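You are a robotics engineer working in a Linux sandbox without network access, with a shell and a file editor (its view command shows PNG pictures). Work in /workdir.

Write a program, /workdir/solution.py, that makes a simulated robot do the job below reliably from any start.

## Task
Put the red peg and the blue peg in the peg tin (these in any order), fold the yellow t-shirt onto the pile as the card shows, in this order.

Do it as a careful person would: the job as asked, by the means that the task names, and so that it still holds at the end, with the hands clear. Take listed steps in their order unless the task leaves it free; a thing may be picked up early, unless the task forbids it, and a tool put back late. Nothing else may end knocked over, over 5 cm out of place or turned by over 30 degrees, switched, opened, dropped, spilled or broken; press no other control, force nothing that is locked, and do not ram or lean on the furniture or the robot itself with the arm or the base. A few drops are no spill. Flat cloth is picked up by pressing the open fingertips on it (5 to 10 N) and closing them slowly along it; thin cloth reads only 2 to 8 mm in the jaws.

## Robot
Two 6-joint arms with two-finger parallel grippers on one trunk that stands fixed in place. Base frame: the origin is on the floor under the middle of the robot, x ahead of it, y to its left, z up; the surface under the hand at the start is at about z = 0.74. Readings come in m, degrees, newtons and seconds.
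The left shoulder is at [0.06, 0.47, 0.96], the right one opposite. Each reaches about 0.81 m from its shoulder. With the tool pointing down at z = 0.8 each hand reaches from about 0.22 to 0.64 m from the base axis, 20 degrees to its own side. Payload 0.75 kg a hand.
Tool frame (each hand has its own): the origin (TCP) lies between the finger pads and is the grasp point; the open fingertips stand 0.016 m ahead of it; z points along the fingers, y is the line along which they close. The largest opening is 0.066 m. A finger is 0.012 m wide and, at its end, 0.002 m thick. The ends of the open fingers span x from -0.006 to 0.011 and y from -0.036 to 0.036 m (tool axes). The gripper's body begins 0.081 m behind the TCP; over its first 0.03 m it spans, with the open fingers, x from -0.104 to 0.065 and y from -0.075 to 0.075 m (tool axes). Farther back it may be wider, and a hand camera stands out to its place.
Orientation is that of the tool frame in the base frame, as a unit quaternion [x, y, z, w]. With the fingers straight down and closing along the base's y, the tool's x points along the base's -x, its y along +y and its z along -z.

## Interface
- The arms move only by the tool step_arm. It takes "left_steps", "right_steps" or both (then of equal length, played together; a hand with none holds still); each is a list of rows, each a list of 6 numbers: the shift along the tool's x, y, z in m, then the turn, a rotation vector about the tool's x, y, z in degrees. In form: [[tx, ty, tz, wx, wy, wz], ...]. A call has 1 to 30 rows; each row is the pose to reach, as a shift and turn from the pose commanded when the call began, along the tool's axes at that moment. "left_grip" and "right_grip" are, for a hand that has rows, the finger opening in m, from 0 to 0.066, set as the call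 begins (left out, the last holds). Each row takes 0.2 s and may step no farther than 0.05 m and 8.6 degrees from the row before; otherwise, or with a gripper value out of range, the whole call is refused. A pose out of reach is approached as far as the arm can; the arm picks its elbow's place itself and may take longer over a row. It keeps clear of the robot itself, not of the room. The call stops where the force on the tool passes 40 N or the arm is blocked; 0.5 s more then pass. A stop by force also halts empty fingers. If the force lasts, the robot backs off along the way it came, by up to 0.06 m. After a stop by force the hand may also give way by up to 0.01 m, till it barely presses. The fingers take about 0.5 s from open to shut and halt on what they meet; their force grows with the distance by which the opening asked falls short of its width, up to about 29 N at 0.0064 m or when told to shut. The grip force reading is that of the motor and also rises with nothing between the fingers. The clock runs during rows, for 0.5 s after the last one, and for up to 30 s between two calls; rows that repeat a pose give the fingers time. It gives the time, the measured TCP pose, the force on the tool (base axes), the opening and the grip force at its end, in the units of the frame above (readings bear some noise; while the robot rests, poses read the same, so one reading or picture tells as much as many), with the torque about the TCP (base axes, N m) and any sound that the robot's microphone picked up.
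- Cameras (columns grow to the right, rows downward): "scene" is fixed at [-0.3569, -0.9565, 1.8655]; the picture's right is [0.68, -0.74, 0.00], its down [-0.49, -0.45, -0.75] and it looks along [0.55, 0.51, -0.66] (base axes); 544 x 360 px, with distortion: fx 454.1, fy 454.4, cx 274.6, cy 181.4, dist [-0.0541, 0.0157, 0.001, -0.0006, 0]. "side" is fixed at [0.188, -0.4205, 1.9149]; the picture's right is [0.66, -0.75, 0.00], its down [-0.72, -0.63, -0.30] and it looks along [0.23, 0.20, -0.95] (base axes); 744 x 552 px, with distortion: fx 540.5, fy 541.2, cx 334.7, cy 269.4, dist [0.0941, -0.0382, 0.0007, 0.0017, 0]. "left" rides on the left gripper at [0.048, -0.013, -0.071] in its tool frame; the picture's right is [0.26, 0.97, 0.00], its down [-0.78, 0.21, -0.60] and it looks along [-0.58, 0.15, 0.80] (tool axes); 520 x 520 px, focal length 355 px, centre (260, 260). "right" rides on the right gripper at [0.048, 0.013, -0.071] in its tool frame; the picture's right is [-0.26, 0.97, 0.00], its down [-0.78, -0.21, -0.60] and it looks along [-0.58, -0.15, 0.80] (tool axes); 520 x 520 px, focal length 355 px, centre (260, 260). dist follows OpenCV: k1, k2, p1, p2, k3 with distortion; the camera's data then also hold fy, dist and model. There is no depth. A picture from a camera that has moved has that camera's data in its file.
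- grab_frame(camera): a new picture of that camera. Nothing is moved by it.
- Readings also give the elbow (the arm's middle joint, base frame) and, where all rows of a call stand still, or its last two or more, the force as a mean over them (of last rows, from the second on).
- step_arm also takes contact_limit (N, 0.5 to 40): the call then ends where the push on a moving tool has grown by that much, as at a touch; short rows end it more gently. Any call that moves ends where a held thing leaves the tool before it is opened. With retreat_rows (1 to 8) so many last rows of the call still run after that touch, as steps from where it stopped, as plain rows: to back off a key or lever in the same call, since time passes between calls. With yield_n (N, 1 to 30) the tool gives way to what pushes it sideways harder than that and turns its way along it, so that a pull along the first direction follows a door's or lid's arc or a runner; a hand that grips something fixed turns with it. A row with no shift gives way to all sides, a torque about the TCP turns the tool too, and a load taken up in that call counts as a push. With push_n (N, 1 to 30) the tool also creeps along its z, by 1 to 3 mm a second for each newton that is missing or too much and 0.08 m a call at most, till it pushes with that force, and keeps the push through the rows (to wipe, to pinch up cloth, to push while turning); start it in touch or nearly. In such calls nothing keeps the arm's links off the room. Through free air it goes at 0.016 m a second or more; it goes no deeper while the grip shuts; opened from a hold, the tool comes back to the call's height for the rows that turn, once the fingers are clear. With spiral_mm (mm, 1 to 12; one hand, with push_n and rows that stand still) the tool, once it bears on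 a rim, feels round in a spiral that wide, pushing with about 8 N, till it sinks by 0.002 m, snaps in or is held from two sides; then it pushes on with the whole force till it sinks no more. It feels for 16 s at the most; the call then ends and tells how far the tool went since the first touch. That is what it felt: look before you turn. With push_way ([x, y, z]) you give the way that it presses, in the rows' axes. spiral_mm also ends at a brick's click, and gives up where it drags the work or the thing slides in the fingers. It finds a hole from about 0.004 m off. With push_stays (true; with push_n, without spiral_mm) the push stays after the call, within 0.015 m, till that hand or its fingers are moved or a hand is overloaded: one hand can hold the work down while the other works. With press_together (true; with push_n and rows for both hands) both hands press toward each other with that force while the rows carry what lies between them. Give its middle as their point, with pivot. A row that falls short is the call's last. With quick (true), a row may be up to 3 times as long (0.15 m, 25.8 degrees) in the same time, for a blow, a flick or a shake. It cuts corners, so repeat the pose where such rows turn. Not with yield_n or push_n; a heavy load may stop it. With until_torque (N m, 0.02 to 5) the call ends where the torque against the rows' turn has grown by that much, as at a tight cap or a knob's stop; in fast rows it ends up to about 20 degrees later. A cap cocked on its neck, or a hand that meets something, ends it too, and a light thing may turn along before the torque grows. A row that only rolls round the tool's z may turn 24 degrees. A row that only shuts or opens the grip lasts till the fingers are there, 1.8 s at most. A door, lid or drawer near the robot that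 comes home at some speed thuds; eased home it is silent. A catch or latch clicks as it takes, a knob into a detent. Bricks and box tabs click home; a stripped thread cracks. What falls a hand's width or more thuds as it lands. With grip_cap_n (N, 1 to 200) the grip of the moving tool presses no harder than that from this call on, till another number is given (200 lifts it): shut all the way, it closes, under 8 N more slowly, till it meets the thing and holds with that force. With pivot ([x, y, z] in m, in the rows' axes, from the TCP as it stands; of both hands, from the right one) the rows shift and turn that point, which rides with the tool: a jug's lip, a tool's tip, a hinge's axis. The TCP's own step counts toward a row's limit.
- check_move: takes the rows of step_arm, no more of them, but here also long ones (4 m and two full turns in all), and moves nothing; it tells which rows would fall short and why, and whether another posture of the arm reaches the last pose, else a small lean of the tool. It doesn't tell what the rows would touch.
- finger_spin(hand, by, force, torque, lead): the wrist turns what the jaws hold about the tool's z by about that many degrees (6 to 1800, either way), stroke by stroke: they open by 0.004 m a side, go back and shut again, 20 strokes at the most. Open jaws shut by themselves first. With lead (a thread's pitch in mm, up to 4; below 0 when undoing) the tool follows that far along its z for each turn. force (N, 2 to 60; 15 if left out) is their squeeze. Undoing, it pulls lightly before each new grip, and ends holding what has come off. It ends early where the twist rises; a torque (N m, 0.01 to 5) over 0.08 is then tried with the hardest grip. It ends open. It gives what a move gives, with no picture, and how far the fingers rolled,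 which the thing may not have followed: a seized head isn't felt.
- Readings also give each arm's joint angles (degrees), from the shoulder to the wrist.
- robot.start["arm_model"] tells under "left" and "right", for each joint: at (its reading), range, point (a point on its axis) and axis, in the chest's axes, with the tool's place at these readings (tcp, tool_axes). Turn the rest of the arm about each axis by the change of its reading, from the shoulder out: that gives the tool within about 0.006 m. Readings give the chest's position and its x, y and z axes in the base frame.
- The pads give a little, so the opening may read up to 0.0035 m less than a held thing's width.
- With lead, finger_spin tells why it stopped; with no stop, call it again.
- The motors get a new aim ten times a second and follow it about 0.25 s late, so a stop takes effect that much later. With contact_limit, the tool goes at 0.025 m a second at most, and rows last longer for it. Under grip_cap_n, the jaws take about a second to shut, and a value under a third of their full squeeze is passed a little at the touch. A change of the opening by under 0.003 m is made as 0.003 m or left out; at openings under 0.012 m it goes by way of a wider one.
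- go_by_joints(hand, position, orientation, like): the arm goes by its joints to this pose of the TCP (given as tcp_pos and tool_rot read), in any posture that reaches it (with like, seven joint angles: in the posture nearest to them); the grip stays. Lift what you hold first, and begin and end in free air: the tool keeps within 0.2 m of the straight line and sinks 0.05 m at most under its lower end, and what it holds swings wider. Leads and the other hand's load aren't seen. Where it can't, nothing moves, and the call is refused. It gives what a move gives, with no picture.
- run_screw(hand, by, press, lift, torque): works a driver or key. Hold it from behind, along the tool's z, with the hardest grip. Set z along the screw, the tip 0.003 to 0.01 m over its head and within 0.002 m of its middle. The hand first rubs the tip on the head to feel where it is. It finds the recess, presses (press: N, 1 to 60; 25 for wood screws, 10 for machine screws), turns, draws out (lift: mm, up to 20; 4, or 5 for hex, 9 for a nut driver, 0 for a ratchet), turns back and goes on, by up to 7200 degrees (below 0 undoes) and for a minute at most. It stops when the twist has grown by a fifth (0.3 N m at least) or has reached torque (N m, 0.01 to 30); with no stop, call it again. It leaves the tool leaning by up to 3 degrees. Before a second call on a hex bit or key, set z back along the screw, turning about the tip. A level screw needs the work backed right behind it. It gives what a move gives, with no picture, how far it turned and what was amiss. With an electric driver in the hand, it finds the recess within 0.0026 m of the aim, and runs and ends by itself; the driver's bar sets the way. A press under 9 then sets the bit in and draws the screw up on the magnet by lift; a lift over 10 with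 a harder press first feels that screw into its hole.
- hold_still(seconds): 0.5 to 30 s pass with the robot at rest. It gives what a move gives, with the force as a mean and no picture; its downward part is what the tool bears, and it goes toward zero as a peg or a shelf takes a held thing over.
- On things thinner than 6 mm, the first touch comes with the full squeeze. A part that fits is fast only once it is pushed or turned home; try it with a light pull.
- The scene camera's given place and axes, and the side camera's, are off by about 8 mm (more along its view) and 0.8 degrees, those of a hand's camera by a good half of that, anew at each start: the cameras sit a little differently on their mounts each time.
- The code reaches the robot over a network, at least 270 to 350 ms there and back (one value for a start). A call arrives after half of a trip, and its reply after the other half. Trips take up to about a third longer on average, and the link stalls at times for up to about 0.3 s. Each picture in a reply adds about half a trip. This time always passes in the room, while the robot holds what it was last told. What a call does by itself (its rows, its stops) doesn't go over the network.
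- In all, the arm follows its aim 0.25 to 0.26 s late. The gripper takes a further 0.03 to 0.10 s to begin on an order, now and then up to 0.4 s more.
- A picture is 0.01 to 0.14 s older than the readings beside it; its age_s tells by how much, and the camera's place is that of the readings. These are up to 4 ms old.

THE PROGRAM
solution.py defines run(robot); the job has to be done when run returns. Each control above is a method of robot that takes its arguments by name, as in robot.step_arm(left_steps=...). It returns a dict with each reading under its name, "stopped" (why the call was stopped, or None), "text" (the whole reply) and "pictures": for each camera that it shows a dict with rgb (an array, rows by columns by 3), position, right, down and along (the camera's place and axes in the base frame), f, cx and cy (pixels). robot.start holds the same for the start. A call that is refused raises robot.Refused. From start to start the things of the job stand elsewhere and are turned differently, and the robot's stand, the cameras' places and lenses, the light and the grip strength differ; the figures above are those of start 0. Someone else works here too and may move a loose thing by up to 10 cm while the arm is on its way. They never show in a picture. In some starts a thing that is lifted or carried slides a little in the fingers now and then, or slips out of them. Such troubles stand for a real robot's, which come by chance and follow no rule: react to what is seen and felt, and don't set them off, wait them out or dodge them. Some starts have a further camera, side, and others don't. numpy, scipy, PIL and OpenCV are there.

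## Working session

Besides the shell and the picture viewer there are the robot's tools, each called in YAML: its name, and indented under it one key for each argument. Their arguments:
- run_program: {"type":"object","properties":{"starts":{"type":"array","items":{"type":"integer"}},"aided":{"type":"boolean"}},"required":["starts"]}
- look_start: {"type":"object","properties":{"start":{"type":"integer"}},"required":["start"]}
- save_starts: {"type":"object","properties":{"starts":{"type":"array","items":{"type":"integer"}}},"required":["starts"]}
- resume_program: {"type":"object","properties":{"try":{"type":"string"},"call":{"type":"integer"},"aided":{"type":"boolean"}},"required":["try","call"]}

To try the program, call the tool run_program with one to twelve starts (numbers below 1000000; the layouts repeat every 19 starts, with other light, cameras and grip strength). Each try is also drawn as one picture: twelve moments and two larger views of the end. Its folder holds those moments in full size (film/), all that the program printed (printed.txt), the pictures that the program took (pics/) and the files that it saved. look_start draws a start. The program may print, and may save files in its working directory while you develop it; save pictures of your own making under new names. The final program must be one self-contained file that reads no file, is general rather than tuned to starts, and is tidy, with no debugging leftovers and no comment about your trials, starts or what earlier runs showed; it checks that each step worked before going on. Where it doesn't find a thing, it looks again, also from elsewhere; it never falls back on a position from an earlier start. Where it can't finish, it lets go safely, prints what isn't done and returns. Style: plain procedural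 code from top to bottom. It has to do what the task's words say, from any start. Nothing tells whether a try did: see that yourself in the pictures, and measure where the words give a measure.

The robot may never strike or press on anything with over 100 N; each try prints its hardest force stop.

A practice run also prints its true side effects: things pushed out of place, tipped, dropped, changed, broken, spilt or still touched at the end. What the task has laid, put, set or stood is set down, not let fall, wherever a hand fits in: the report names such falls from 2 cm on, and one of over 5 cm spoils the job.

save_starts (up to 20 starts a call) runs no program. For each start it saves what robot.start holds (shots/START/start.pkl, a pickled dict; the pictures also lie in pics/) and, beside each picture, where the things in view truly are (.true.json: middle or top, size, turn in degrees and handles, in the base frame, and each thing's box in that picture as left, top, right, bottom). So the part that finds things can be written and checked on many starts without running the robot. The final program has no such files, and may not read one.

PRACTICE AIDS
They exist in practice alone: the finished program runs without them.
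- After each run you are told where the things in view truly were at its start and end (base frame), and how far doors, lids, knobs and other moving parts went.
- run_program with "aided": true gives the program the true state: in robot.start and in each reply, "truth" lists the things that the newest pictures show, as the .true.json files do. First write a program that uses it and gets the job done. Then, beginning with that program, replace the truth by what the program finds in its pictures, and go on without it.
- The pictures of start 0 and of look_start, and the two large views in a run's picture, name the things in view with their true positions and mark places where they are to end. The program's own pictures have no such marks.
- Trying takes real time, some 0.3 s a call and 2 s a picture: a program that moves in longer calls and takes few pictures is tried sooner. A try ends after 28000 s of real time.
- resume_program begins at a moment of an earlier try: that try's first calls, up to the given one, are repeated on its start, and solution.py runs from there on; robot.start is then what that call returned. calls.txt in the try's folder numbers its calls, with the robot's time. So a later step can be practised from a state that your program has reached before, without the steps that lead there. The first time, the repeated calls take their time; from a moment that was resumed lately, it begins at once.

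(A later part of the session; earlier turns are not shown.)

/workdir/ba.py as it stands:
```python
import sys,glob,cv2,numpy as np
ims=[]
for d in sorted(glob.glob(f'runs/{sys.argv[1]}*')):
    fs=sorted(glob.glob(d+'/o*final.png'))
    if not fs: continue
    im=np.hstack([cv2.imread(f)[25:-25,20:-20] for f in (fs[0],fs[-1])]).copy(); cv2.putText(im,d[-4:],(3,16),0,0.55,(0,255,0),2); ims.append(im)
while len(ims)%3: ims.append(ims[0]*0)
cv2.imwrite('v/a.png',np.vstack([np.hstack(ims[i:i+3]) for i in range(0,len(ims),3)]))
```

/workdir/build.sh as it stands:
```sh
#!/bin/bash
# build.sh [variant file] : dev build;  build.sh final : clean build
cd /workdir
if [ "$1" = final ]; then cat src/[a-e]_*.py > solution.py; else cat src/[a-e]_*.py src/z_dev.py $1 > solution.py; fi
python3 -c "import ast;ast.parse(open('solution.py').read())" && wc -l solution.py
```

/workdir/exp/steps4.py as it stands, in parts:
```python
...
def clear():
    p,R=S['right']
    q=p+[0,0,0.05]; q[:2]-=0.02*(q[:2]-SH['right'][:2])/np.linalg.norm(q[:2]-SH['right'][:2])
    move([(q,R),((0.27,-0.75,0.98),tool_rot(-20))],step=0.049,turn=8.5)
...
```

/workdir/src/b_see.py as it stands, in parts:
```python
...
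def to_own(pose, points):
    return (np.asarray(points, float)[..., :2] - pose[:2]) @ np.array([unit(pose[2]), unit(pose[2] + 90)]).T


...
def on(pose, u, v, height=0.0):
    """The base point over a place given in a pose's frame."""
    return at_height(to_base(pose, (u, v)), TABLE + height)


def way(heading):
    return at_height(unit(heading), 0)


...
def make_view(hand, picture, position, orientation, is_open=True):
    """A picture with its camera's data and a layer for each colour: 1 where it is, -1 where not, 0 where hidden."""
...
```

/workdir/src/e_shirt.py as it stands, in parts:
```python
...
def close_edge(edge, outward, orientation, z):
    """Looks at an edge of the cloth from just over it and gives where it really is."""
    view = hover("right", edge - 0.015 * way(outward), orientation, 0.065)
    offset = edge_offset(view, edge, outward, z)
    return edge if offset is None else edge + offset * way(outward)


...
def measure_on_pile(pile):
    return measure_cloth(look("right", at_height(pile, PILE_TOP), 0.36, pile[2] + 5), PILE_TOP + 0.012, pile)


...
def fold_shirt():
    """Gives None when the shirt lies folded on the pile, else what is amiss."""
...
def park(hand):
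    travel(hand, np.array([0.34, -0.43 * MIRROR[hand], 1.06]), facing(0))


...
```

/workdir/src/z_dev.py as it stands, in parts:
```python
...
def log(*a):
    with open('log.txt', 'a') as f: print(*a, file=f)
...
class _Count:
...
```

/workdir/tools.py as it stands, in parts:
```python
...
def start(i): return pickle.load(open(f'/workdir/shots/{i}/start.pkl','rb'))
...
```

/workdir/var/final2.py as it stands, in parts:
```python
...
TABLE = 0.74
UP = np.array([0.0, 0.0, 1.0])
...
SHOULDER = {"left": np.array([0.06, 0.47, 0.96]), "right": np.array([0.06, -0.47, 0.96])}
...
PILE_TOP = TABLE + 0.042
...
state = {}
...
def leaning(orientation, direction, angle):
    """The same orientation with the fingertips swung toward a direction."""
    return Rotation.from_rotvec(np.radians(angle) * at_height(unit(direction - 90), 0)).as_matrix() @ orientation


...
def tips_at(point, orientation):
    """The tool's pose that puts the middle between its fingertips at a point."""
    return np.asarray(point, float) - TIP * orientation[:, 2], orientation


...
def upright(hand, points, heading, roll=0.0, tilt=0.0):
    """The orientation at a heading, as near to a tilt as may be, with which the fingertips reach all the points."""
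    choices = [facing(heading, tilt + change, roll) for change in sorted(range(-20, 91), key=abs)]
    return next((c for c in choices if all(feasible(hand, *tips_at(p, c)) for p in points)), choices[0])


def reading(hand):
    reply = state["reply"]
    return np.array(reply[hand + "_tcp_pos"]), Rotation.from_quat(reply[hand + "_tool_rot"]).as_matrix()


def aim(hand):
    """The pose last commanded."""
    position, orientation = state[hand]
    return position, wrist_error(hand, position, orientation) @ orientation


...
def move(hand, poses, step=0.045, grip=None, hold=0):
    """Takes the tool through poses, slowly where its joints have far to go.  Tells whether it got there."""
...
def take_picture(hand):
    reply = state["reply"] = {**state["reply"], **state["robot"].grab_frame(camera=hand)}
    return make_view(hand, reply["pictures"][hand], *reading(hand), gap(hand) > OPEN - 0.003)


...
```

View /workdir/v/a.png

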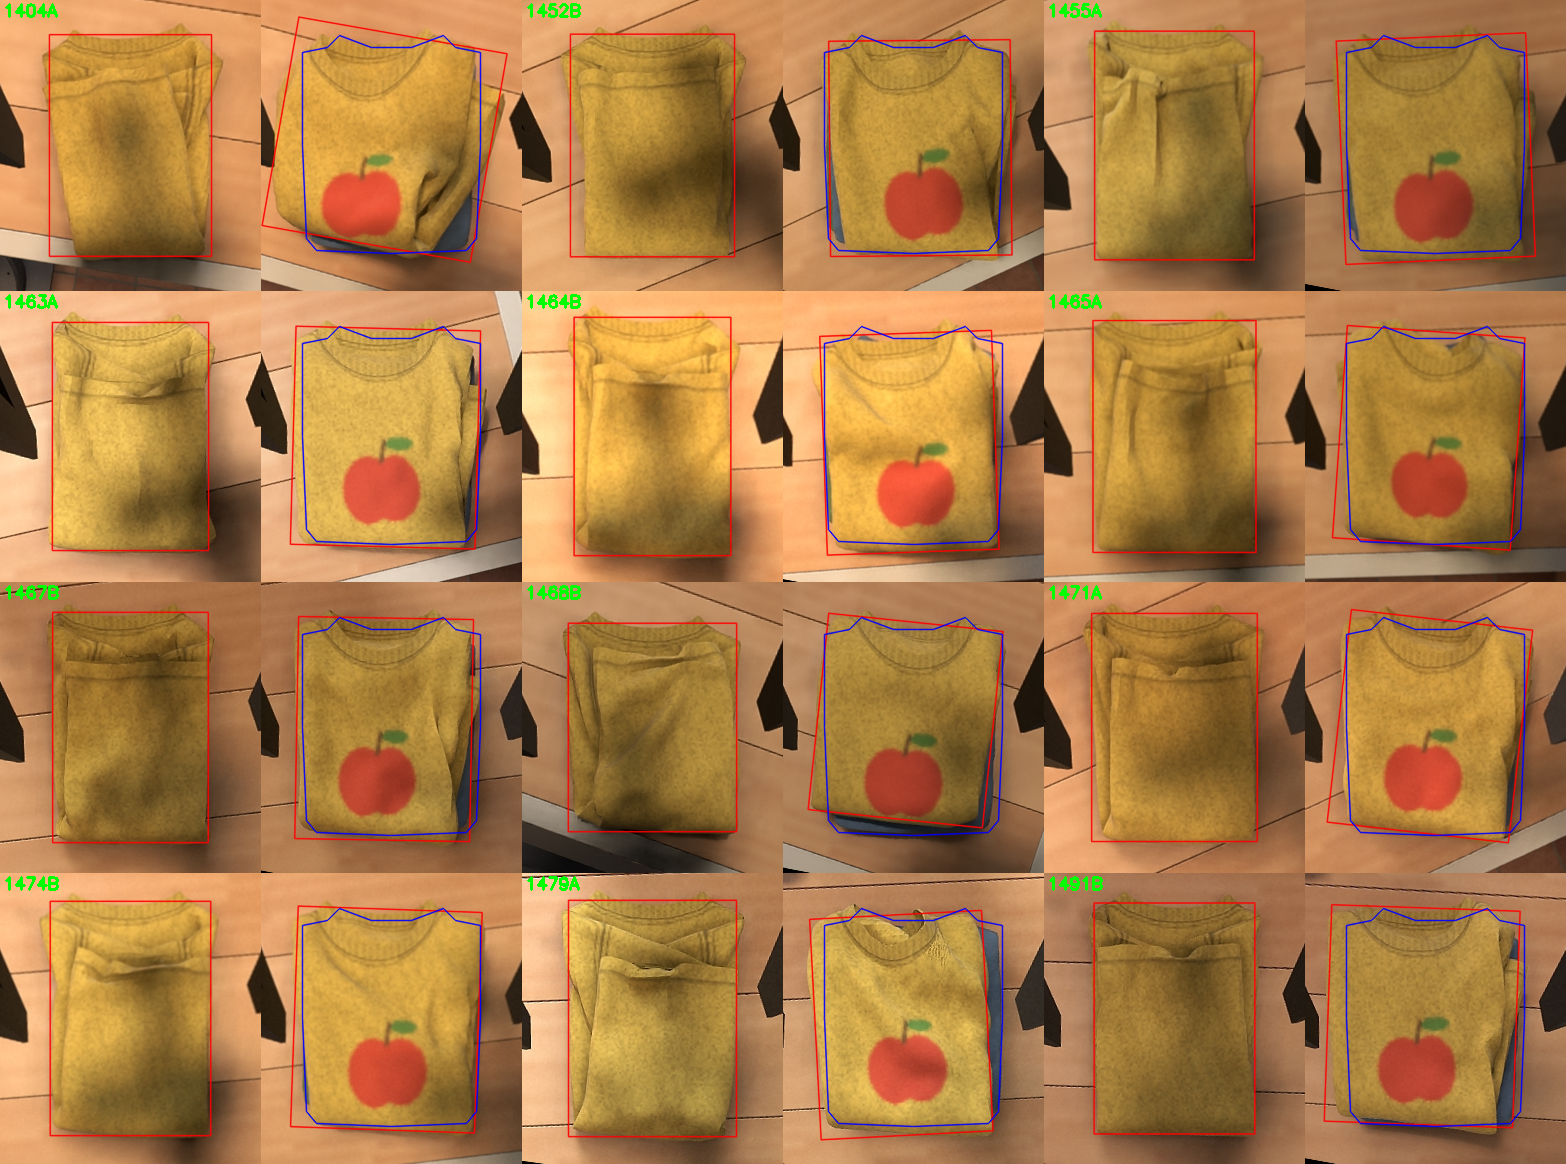

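```bash
cd /workdir; cat > var/so6.py <<'E'
def shoulder_step(packet, size, cloth, pile):
    u, v = to_own(pile, cloth).T
    place = to_own(pile, packet)[0] + size[0] / 2 - 0.032
    shoulder, hem = (np.max(-v[part], initial=0) for part in (np.abs(u - place) < 0.005, (u > 0) & (u < place)))
    corner = u[(u > 0) & (u < place) & (-v > hem - 0.004)].max()
    return corner, shoulder, hem
def tuck(pile, u, hem, depth):
    inward = way(pile[2] + 90)
    edge = on(pile, u, -hem, PILE_TOP - TABLE)
    if A: orientation, grip, half = upright("right", [edge - 0.025 * inward, edge + 0.025 * inward], pile[2], -90), 0.028, 0.006
    else: orientation, grip, half = leaning(upright("right", [edge - 0.025 * inward, edge + 0.025 * inward], pile[2]), pile[2] + 90, 12), 0.008, 0.006
    edge = close_edge(edge, pile[2] - 90, orientation, PILE_TOP + 0.006)
    for d, z in ((-0.014, 0.035), (-0.014, 0.012), (-0.012, -0.003), (0.0, -0.002), (depth / 2, 0.0), (depth, 0.002), (depth, 0.002)):
        trail = state["right"][0] - reading("right")[0]
        goal = tips_at(edge + (d - half) * inward + UP * z, orientation)
        move("right", [(goal[0] + trail, orientation)], step=0.012, grip=grip)
        log('   TUCK miss', ((reading('right')[0] - goal[0]) @ np.array([inward, UP]).T * 1000).round())
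    take_picture('right')
    position = aim("right")[0]
    move("right", [(position - 0.02 * inward, orientation), (position - 0.02 * inward + UP * 0.06, orientation)], step=0.02)
def cover_hem(packet, size, cloth, pile):
    found = packet, size, cloth
    for _ in range(2):
        corner, shoulder, hem = shoulder_step(*found, pile)
        log('STEP', *np.round([corner, shoulder, hem], 3))
        goal = np.clip(shoulder, 0.078, 0.09)
        if hem - goal < 0.006: break
        tuck(pile, corner - (0.022 if A else 0.014), hem, hem - goal + 0.003)
        found = measure_on_pile(pile)
    else:
        log('STEP', *np.round(shoulder_step(*found, pile), 3))
    return False
def plan_tug(*a): return None
def run(robot):
    global A
    robot = _Count(robot)
    state.clear(); state.update(robot=robot, reply=robot.start)
    for hand in SHOULDER:
        state[hand] = reading(hand)
        make_view(hand, robot.start["pictures"][hand], *reading(hand))
    A = K in (1463, 1465, 1471, 1479, 1512, 1455)
    log('VAR', 'A' if A else 'B')
    park('left')
    print(A, fold_shirt())
E
./build.sh var/so6.py
```

```text
1287 solution.py
```

run_program:
  starts: [1463,1464,1465,1467,1471,1474,1479,1491,1512,1509,1455,1452]
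  aided: true

```text
start 1463: the program ran to its end; ended at 267 s after 167 calls; force stops 1, the hardest at 40 N; side effects: none; picture: runs/073_start1463/film.png
truly, at the start (base frame, m): red peg middle [0.324, 0.203, 0.748], turned -159.0 degrees; wash tin top [0.395, 0.07, 0.744], turned -90.0 degrees; blue peg middle [0.28, 0.014, 0.748], turned 105.0 degrees; yellow t-shirt middle [0.431, -0.28, 0.742], its own corners (two of the hem, then the upper outer ends) [[0.209, -0.458, 0.742], [0.191, -0.126, 0.742], [0.533, -0.022, 0.743], [0.559, -0.526, 0.743]], the middle of its top edge [0.634, -0.269, 0.742], 100% lying open; peg tin middle [0.395, 0.07, 0.757], turned -90.0 degrees
truly, at the end (base frame, m): red peg middle [0.324, 0.203, 0.748], turned -159.0 degrees; wash tin top [0.395, 0.07, 0.744], turned -90.0 degrees; blue peg middle [0.28, 0.014, 0.748], turned 105.0 degrees; yellow t-shirt middle [0.336, -0.682, 0.795], its own corners (two of the hem, then the upper outer ends) [[0.401, -0.72, 0.791], [0.398, -0.712, 0.795], [0.395, -0.626, 0.783], [0.383, -0.689, 0.794]], the middle of its top edge [0.456, -0.708, 0.783], 28% lying open; folded blue t-shirt middle [0.345, -0.697, 0.771], turned -102.0 degrees; folded green t-shirt middle [0.354, -0.704, 0.75], turned -107.0 degrees
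True None

start 1464: the program ran to its end; ended at 241 s after 149 calls; force stops 0; side effects: none; picture: runs/073_start1464/film.png
truly, at the start (base frame, m): red peg middle [0.322, 0.294, 0.748], turned -81.0 degrees; wash tin top [0.445, 0.22, 0.744], turned -90.0 degrees; blue peg middle [0.41, 0.106, 0.748], turned 21.0 degrees; yellow t-shirt middle [0.481, -0.129, 0.742], its own corners (two of the hem, then the upper outer ends) [[0.259, -0.308, 0.742], [0.241, 0.025, 0.742], [0.583, 0.129, 0.743], [0.609, -0.376, 0.743]], the middle of its top edge [0.684, -0.119, 0.742], 100% lying open; peg tin middle [0.445, 0.22, 0.757], turned -90.0 degrees
truly, at the end (base frame, m): red peg middle [0.322, 0.294, 0.748], turned -81.0 degrees; wash tin top [0.445, 0.22, 0.744], turned -90.0 degrees; blue peg middle [0.41, 0.106, 0.748], turned 21.0 degrees; yellow t-shirt middle [0.38, -0.511, 0.796], its own corners (two of the hem, then the upper outer ends) [[0.452, -0.539, 0.79], [0.459, -0.509, 0.8], [0.434, -0.473, 0.796], [0.424, -0.558, 0.796]], the middle of its top edge [0.497, -0.511, 0.783], 27% lying open; folded blue t-shirt middle [0.393, -0.514, 0.771], turned -94.0 degrees; folded green t-shirt middle [0.403, -0.515, 0.75], turned -97.0 degrees; peg tin middle [0.445, 0.22, 0.757], turned -90.0 degrees
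False None

start 1465: the program ran to its end; ended at 258 s after 156 calls; force stops 1, the hardest at 40 N; side effects: none; picture: runs/073_start1465/film.png
truly, at the start (base frame, m): red peg middle [0.291, 0.068, 0.748], turned -33.0 degrees; wash tin top [0.445, 0.12, 0.744], turned -90.0 degrees; blue peg middle [0.454, 0.281, 0.748], turned 5.0 degrees; yellow t-shirt middle [0.481, -0.23, 0.742], its own corners (two of the hem, then the upper outer ends) [[0.259, -0.408, 0.742], [0.241, -0.076, 0.742], [0.583, 0.028, 0.743], [0.609, -0.476, 0.743]], the middle of its top edge [0.684, -0.219, 0.742], 100% lying open; peg tin middle [0.445, 0.12, 0.757], turned -90.0 degrees
truly, at the end (base frame, m): red peg middle [0.291, 0.068, 0.748], turned -33.0 degrees; wash tin top [0.445, 0.12, 0.744], turned -90.0 degrees; blue peg middle [0.454, 0.281, 0.748], turned 5.0 degrees; yellow t-shirt middle [0.373, -0.624, 0.795], its own corners (two of the hem, then the upper outer ends) [[0.46, -0.588, 0.791], [0.447, -0.647, 0.791], [0.429, -0.576, 0.791], [0.418, -0.685, 0.801]], the middle of its top edge [0.485, -0.629, 0.783], 27% lying open; folded blue t-shirt middle [0.379, -0.632, 0.771], turned -91.0 degrees; folded green t-shirt middle [0.389, -0.634, 0.75], turned -95.0 degrees; peg tin middle [0.445, 0.12, 0.757], turned -90.0 degrees
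True None

start 1467: the program ran to its end; ended at 268 s after 168 calls; force stops 0; side effects: none; picture: runs/073_start1467/film.png
truly, at the start (base frame, m): red peg middle [0.369, 0.033, 0.748], turned -163.0 degrees; wash tin top [0.418, 0.176, 0.744], turned -157.0 degrees; blue peg middle [0.268, 0.247, 0.748], turned 170.0 degrees; yellow t-shirt middle [0.481, -0.23, 0.742], its own corners (two of the hem, then the upper outer ends) [[0.259, -0.408, 0.742], [0.241, -0.076, 0.742], [0.583, 0.028, 0.743], [0.609, -0.476, 0.743]], the middle of its top edge [0.684, -0.219, 0.742], 100% lying open; peg tin middle [0.418, 0.176, 0.757], turned -157.0 degrees
truly, at the end (base frame, m): red peg middle [0.369, 0.033, 0.748], turned -163.0 degrees; wash tin top [0.418, 0.176, 0.744], turned -157.0 degrees; blue peg middle [0.268, 0.247, 0.748], turned 170.0 degrees; yellow t-shirt middle [0.441, -0.619, 0.796], its own corners (two of the hem, then the upper outer ends) [[0.512, -0.636, 0.79], [0.517, -0.66, 0.785], [0.491, -0.597, 0.79], [0.488, -0.677, 0.798]], the middle of its top edge [0.567, -0.629, 0.782], 28% lying open; folded blue t-shirt middle [0.45, -0.633, 0.771], turned -96.0 degrees; folded green t-shirt middle [0.458, -0.644, 0.75], turned -101.0 degrees; peg tin middle [0.418, 0.176, 0.757], turned -157.0 degrees
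False None

start 1471: the program ran to its end; ended at 227 s after 138 calls; force stops 0; side effects: none; picture: runs/073_start1471/film.png
truly, at the start (base frame, m): red peg middle [0.464, 0.157, 0.748], turned 82.0 degrees; wash tin top [0.352, 0.241, 0.744], turned -9.0 degrees; blue peg middle [0.302, 0.011, 0.748], turned -4.0 degrees; yellow t-shirt middle [0.481, -0.23, 0.742], its own corners (two of the hem, then the upper outer ends) [[0.259, -0.408, 0.742], [0.241, -0.076, 0.742], [0.583, 0.028, 0.743], [0.609, -0.476, 0.743]], the middle of its top edge [0.684, -0.219, 0.742], 100% lying open; peg tin middle [0.352, 0.241, 0.757], turned -9.0 degrees
truly, at the end (base frame, m): red peg middle [0.464, 0.157, 0.748], turned 82.0 degrees; wash tin top [0.352, 0.241, 0.744], turned -9.0 degrees; blue peg middle [0.302, 0.011, 0.748], turned -4.0 degrees; yellow t-shirt middle [0.393, -0.591, 0.795], its own corners (two of the hem, then the upper outer ends) [[0.458, -0.624, 0.79], [0.448, -0.637, 0.79], [0.466, -0.58, 0.791], [0.408, -0.668, 0.8]], the middle of its top edge [0.5, -0.65, 0.783], 28% lying open; folded blue t-shirt middle [0.397, -0.605, 0.771], turned -116.0 degrees; folded green t-shirt middle [0.406, -0.601, 0.75], turned -119.0 degrees; peg tin middle [0.352, 0.241, 0.757], turned -9.0 degrees
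True None

start 1474: the program ran to its end; ended at 262 s after 164 calls; force stops 0; side effects: none; picture: runs/073_start1474/film.png
truly, at the start (base frame, m): red peg middle [0.3, 0.028, 0.748], turned 65.0 degrees; wash tin top [0.445, 0.07, 0.744], turned -90.0 degrees; blue peg middle [0.343, 0.161, 0.748], turned 141.0 degrees; yellow t-shirt middle [0.481, -0.28, 0.742], its own corners (two of the hem, then the upper outer ends) [[0.259, -0.458, 0.742], [0.241, -0.126, 0.742], [0.583, -0.022, 0.743], [0.609, -0.526, 0.743]], the middle of its top edge [0.684, -0.269, 0.742], 100% lying open; peg tin middle [0.445, 0.07, 0.757], turned -90.0 degrees
truly, at the end (base frame, m): red peg middle [0.3, 0.028, 0.748], turned 65.0 degrees; wash tin top [0.445, 0.07, 0.744], turned -90.0 degrees; blue peg middle [0.343, 0.161, 0.748], turned 141.0 degrees; yellow t-shirt middle [0.402, -0.686, 0.796], its own corners (two of the hem, then the upper outer ends) [[0.475, -0.718, 0.795], [0.479, -0.704, 0.801], [0.461, -0.644, 0.786], [0.455, -0.722, 0.801]], the middle of its top edge [0.52, -0.691, 0.783], 27% lying open; folded blue t-shirt middle [0.414, -0.679, 0.771], turned -98.0 degrees; folded green t-shirt middle [0.424, -0.683, 0.75], turned -101.0 degrees; folding card middle [0.776, -0.61, 0.873], turned -88.0 degrees
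False None

start 1479: the program ran to its end; ended at 247 s after 155 calls; force stops 1, the hardest at 40 N; side effects: none; picture: runs/073_start1479/film.png
truly, at the start (base frame, m): red peg middle [0.377, 0.029, 0.748], turned 54.0 degrees; wash tin top [0.346, 0.244, 0.744], turned -176.0 degrees; blue peg middle [0.294, 0.116, 0.748], turned 57.0 degrees; yellow t-shirt middle [0.481, -0.229, 0.742], its own corners (two of the hem, then the upper outer ends) [[0.259, -0.408, 0.742], [0.241, -0.075, 0.742], [0.583, 0.029, 0.743], [0.609, -0.476, 0.743]], the middle of its top edge [0.684, -0.219, 0.742], 100% lying open; peg tin middle [0.346, 0.244, 0.757], turned -176.0 degrees
truly, at the end (base frame, m): red peg middle [0.377, 0.029, 0.748], turned 54.0 degrees; wash tin top [0.346, 0.244, 0.744], turned -176.0 degrees; blue peg middle [0.294, 0.116, 0.748], turned 57.0 degrees; yellow t-shirt middle [0.459, -0.616, 0.796], its own corners (two of the hem, then the upper outer ends) [[0.532, -0.621, 0.788], [0.53, -0.625, 0.799], [0.516, -0.564, 0.788], [0.511, -0.674, 0.802]], the middle of its top edge [0.552, -0.6, 0.783], 26% lying open; folded blue t-shirt middle [0.473, -0.62, 0.771], turned -91.0 degrees; folded green t-shirt middle [0.483, -0.627, 0.75], turned -96.0 degrees; peg tin middle [0.346, 0.244, 0.757], turned -176.0 degrees
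True None

start 1491: the program ran to its end; ended at 249 s after 157 calls; force stops 0; side effects: none; picture: runs/073_start1491/film.png
truly, at the start (base frame, m): red peg middle [0.388, 0.013, 0.748], turned 99.0 degrees; wash tin top [0.495, 0.02, 0.744], turned -90.0 degrees; blue peg middle [0.402, 0.18, 0.748], turned -90.0 degrees; yellow t-shirt middle [0.531, -0.33, 0.742], its own corners (two of the hem, then the upper outer ends) [[0.309, -0.508, 0.742], [0.291, -0.176, 0.742], [0.633, -0.072, 0.743], [0.659, -0.576, 0.743]], the middle of its top edge [0.734, -0.319, 0.742], 100% lying open; peg tin middle [0.495, 0.02, 0.757], turned -90.0 degrees
truly, at the end (base frame, m): red peg middle [0.388, 0.013, 0.748], turned 99.0 degrees; wash tin top [0.495, 0.02, 0.744], turned -90.0 degrees; blue peg middle [0.402, 0.18, 0.748], turned -90.0 degrees; yellow t-shirt middle [0.507, -0.744, 0.795], its own corners (two of the hem, then the upper outer ends) [[0.579, -0.665, 0.793], [0.58, -0.756, 0.79], [0.547, -0.679, 0.792], [0.57, -0.787, 0.801]], the middle of its top edge [0.627, -0.717, 0.783], 28% lying open; folded blue t-shirt middle [0.521, -0.743, 0.771], turned -84.0 degrees; folded green t-shirt middle [0.534, -0.739, 0.75], turned -88.0 degrees
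False None

start 1512: the program ran to its end; ended at 264 s after 166 calls; force stops 0; side effects: none; picture: runs/073_start1512/film.png
truly, at the start (base frame, m): red peg middle [0.3, 0.028, 0.748], turned 65.0 degrees; wash tin top [0.445, 0.07, 0.744], turned -90.0 degrees; blue peg middle [0.343, 0.161, 0.748], turned 141.0 degrees; yellow t-shirt middle [0.481, -0.28, 0.742], its own corners (two of the hem, then the upper outer ends) [[0.259, -0.458, 0.742], [0.241, -0.126, 0.742], [0.583, -0.022, 0.743], [0.609, -0.526, 0.743]], the middle of its top edge [0.684, -0.269, 0.742], 100% lying open; peg tin middle [0.445, 0.07, 0.757], turned -90.0 degrees
truly, at the end (base frame, m): red peg middle [0.3, 0.028, 0.748], turned 65.0 degrees; wash tin top [0.445, 0.07, 0.744], turned -90.0 degrees; blue peg middle [0.343, 0.161, 0.748], turned 141.0 degrees; yellow t-shirt middle [0.399, -0.683, 0.795], its own corners (two of the hem, then the upper outer ends) [[0.468, -0.719, 0.789], [0.471, -0.715, 0.794], [0.472, -0.66, 0.793], [0.448, -0.734, 0.799]], the middle of its top edge [0.518, -0.68, 0.783], 29% lying open; folded blue t-shirt middle [0.414, -0.679, 0.771], turned -98.0 degrees; folded green t-shirt middle [0.424, -0.683, 0.75], turned -101.0 degrees; folding card middle [0.776, -0.61, 0.873], turned -88.0 degrees
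True None

start 1509: the program ran to its end; ended at 263 s after 167 calls; force stops 2, the hardest at 43 N; side effects: none; picture: runs/073_start1509/film.png
truly, at the start (base frame, m): red peg middle [0.464, 0.157, 0.748], turned 82.0 degrees; wash tin top [0.352, 0.241, 0.744], turned -9.0 degrees; blue peg middle [0.302, 0.011, 0.748], turned -4.0 degrees; yellow t-shirt middle [0.481, -0.23, 0.742], its own corners (two of the hem, then the upper outer ends) [[0.259, -0.408, 0.742], [0.241, -0.076, 0.742], [0.583, 0.028, 0.743], [0.609, -0.476, 0.743]], the middle of its top edge [0.684, -0.219, 0.742], 100% lying open; peg tin middle [0.352, 0.241, 0.757], turned -9.0 degrees
truly, at the end (base frame, m): red peg middle [0.464, 0.157, 0.748], turned 82.0 degrees; wash tin top [0.352, 0.241, 0.744], turned -9.0 degrees; blue peg middle [0.302, 0.011, 0.748], turned -4.0 degrees; yellow t-shirt middle [0.383, -0.607, 0.796], its own corners (two of the hem, then the upper outer ends) [[0.435, -0.657, 0.789], [0.439, -0.655, 0.794], [0.454, -0.612, 0.794], [0.399, -0.672, 0.8]], the middle of its top edge [0.497, -0.651, 0.783], 29% lying open; folded blue t-shirt middle [0.397, -0.605, 0.771], turned -116.0 degrees; folded green t-shirt middle [0.406, -0.601, 0.75], turned -119.0 degrees; peg tin middle [0.352, 0.241, 0.757], turned -9.0 degrees
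False None

start 1455: the program ran to its end; ended at 241 s after 140 calls; force stops 0; side effects: none; picture: runs/073_start1455/film.png
truly, at the start (base frame, m): red peg middle [0.3, 0.028, 0.748], turned 65.0 degrees; wash tin top [0.445, 0.07, 0.744], turned -90.0 degrees; blue peg middle [0.343, 0.161, 0.748], turned 141.0 degrees; yellow t-shirt middle [0.481, -0.28, 0.742], its own corners (two of the hem, then the upper outer ends) [[0.259, -0.458, 0.742], [0.241, -0.126, 0.742], [0.583, -0.022, 0.743], [0.609, -0.526, 0.743]], the middle of its top edge [0.684, -0.269, 0.742], 100% lying open; peg tin middle [0.445, 0.07, 0.757], turned -90.0 degrees
truly, at the end (base frame, m): red peg middle [0.3, 0.028, 0.748], turned 65.0 degrees; wash tin top [0.445, 0.07, 0.744], turned -90.0 degrees; blue peg middle [0.343, 0.161, 0.748], turned 141.0 degrees; yellow t-shirt middle [0.406, -0.675, 0.795], its own corners (two of the hem, then the upper outer ends) [[0.494, -0.669, 0.786], [0.475, -0.698, 0.788], [0.483, -0.627, 0.795], [0.451, -0.742, 0.799]], the middle of its top edge [0.525, -0.695, 0.783], 28% lying open; folded blue t-shirt middle [0.414, -0.679, 0.771], turned -98.0 degrees; folded green t-shirt middle [0.424, -0.683, 0.75], turned -101.0 degrees; folding card middle [0.776, -0.61, 0.873], turned -88.0 degrees
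True None

start 1452: the program ran to its end; ended at 269 s after 166 calls; force stops 0; side effects: none; picture: runs/073_start1452/film.png
truly, at the start (base frame, m): red peg middle [0.464, 0.157, 0.748], turned 82.0 degrees; wash tin top [0.352, 0.241, 0.744], turned -9.0 degrees; blue peg middle [0.302, 0.011, 0.748], turned -4.0 degrees; yellow t-shirt middle [0.481, -0.23, 0.742], its own corners (two of the hem, then the upper outer ends) [[0.259, -0.408, 0.742], [0.241, -0.076, 0.742], [0.583, 0.028, 0.743], [0.609, -0.476, 0.743]], the middle of its top edge [0.684, -0.219, 0.742], 100% lying open; peg tin middle [0.352, 0.241, 0.757], turned -9.0 degrees
truly, at the end (base frame, m): red peg middle [0.464, 0.157, 0.748], turned 82.0 degrees; wash tin top [0.352, 0.241, 0.744], turned -9.0 degrees; blue peg middle [0.302, 0.011, 0.748], turned -4.0 degrees; yellow t-shirt middle [0.389, -0.598, 0.795], its own corners (two of the hem, then the upper outer ends) [[0.482, -0.604, 0.789], [0.446, -0.639, 0.79], [0.451, -0.569, 0.792], [0.41, -0.668, 0.797]], the middle of its top edge [0.506, -0.639, 0.783], 29% lying open; folded blue t-shirt middle [0.398, -0.603, 0.771], turned -115.0 degrees; folded green t-shirt middle [0.406, -0.601, 0.75], turned -119.0 degrees; peg tin middle [0.352, 0.241, 0.757], turned -9.0 degrees
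False None
```

```bash
cd /workdir; ./build.sh final; for d in runs/073*; do echo $d $(grep VAR $d/log.txt) $(grep STEP $d/log.txt | tr '\n' ' '); grep "TUCK miss" $d/log.txt | sed 's/ *TUCK miss//' | tr -d '\n'; echo; done; python3 ba.py 073
```

```text
1167 solution.py
runs/073_start1452 VAR B STEP 0.052 0.085 0.097 STEP 0.055 0.085 0.095 STEP 0.056 0.084 0.092
 [ 5. -3.] [-0. -0.] [-4.  1.] [ 0. -6.] [-1. -4.] [-1.  0.] [-0.  0.] [ 5. -3.] [ 2. -1.] [-2.  0.] [-1. -5.] [-2. -4.] [2. 0.] [2. 0.]
runs/073_start1455 VAR A STEP 0.081 0.089 0.093

runs/073_start1463 VAR A STEP 0.048 0.063 0.091 STEP 0.052 0.049 0.077
 [ 1. -1.] [-3.  3.] [-0.  0.] [-1. -8.] [ 0. -3.] [ 2. -0.] [2. 0.]
runs/073_start1464 VAR B STEP 0.075 0.082 0.084

runs/073_start1465 VAR A STEP 0.056 0.087 0.094 STEP 0.061 0.081 0.086
 [ 2. -1.] [-2.  3.] [-2.  2.] [-2. -9.] [ 1. -4.] [1. 0.] [1. 1.]
runs/073_start1467 VAR B STEP 0.044 0.061 0.094 STEP 0.047 0.056 0.089 STEP 0.051 0.052 0.084
 [ 4. -4.] [ 1. -0.] [-3.  3.] [ -2. -13.] [ 1. -1.] [0. 1.] [0. 1.] [ 7. -5.] [1. 0.] [-3.  3.] [ -2. -13.] [ 0. -3.] [0. 0.] [0. 1.]
runs/073_start1471 VAR A STEP 0.079 0.083 0.086

runs/073_start1474 VAR B STEP 0.051 0.098 0.104 STEP 0.057 0.097 0.104 STEP 0.059 0.096 0.104
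 [-1. -1.] [-2.  4.] [-2.  1.] [  3. -11.] [ 0. -6.] [-0.  1.] [0. 1.] [1. 0.] [-3.  3.] [-1. -0.] [  2. -12.] [-2. -3.] [1. 0.] [2. 1.]
runs/073_start1479 VAR A STEP 0.041 0.079 0.092 STEP 0.044 0.063 0.075
 [ 5. -6.] [ 1. -1.] [-3.  4.] [ -5. -10.] [ 1. -4.] [2. 1.] [2. 1.]
runs/073_start1491 VAR B STEP 0.05 0.078 0.096 STEP 0.055 0.071 0.088 STEP 0.055 0.069 0.084
 [33. 20.] [28. 38.] [23. 47.] [ 9. 19.] [-5.  2.] [-7.  0.] [-3.  1.] [31. 25.] [29. 45.] [25. 44.] [ 9. 39.] [5. 4.] [-2.  2.] [-2.  2.]
runs/073_start1509 VAR B STEP 0.034 0.101 0.107 STEP 0.076 0.1 0.103 STEP 0.043 0.096 0.103
 [ 3. -4.] [-1.  0.] [-3.  3.] [ 0. -6.] [ 0. -4.] [-1.  0.] [-0.  1.] [ 4. -3.] [-0. -0.] [-4.  3.] [ 0. -8.] [ 0. -5.] [ 1. -2.] [1. 0.]
runs/073_start1512 VAR A STEP 0.049 0.094 0.101 STEP 0.051 0.093 0.101 STEP 0.049 0.093 0.103
 [ 2. -0.] [-1.  4.] [-0.  1.] [ -1. -10.] [-1. -5.] [-0.  0.] [-0.  0.] [ 1. -1.] [-2.  4.] [-1.  0.] [  2. -12.] [-0. -5.] [-1.  2.] [0. 1.]
```

View /workdir/v/a.png

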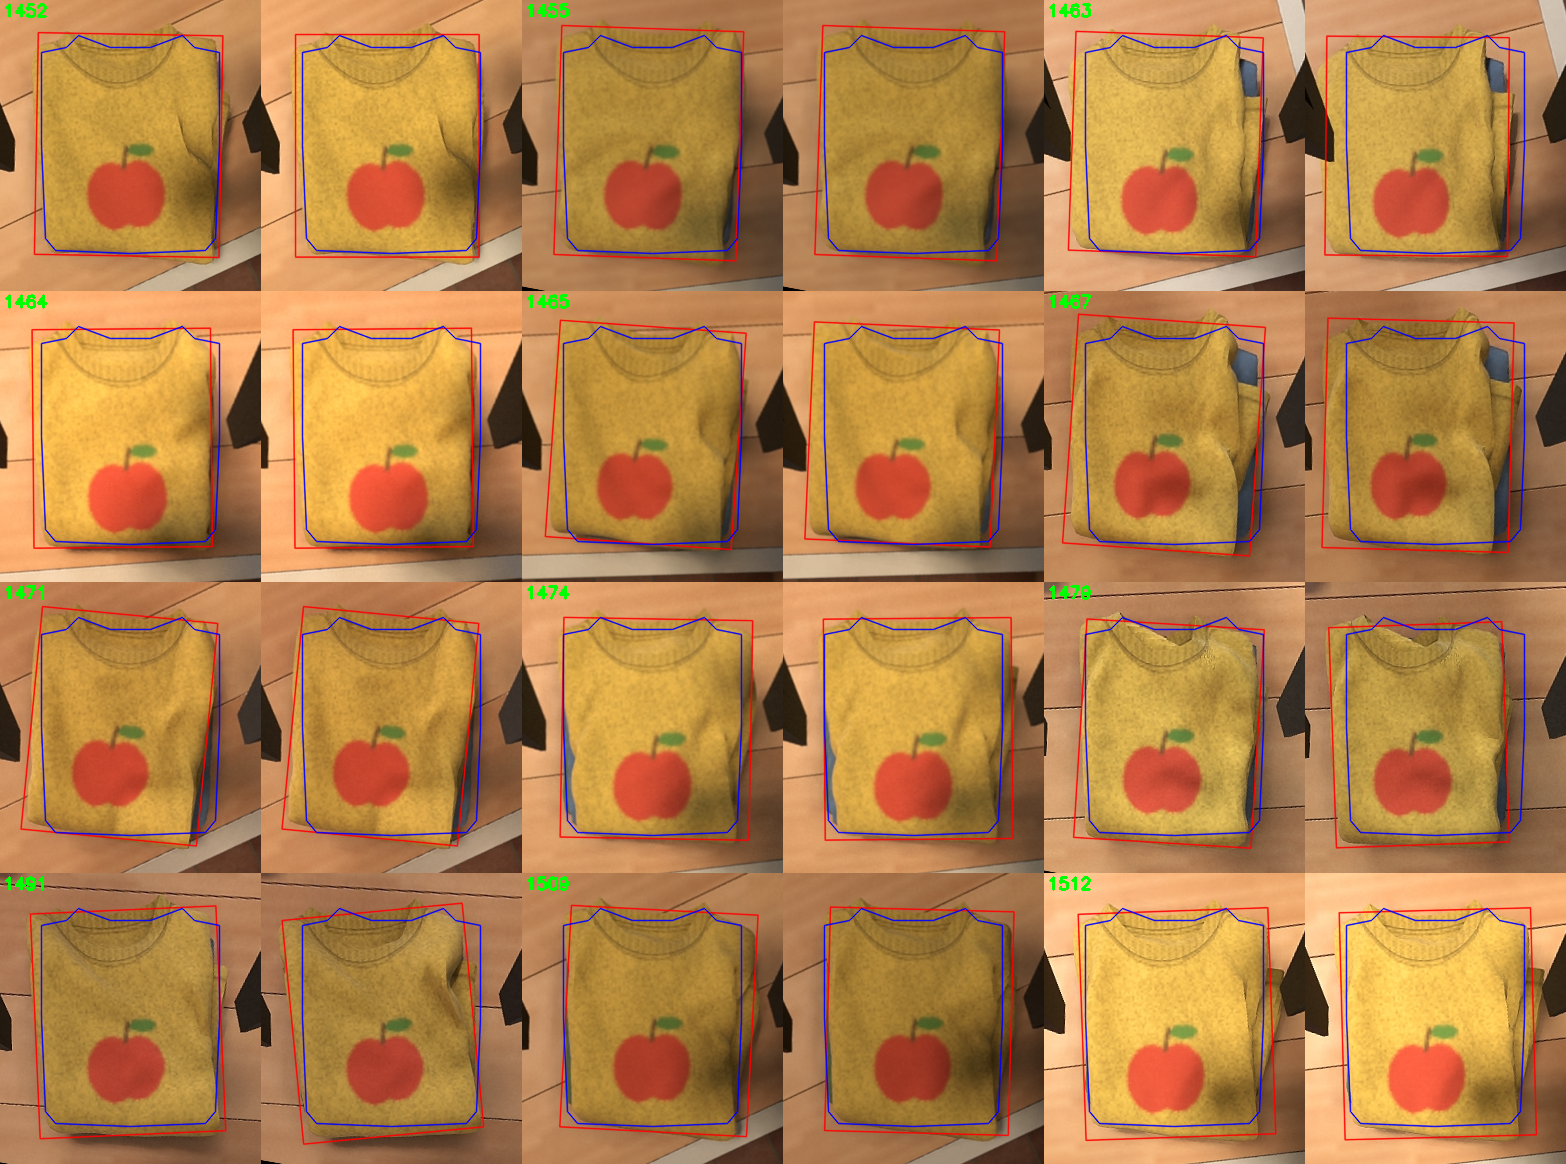

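```bash
cd /workdir; cmp solution.py var/final2.py && echo same; grep -nE "open\(|import os|log\(['f\"]|truth|pickle" solution.py
```

```text
same
```

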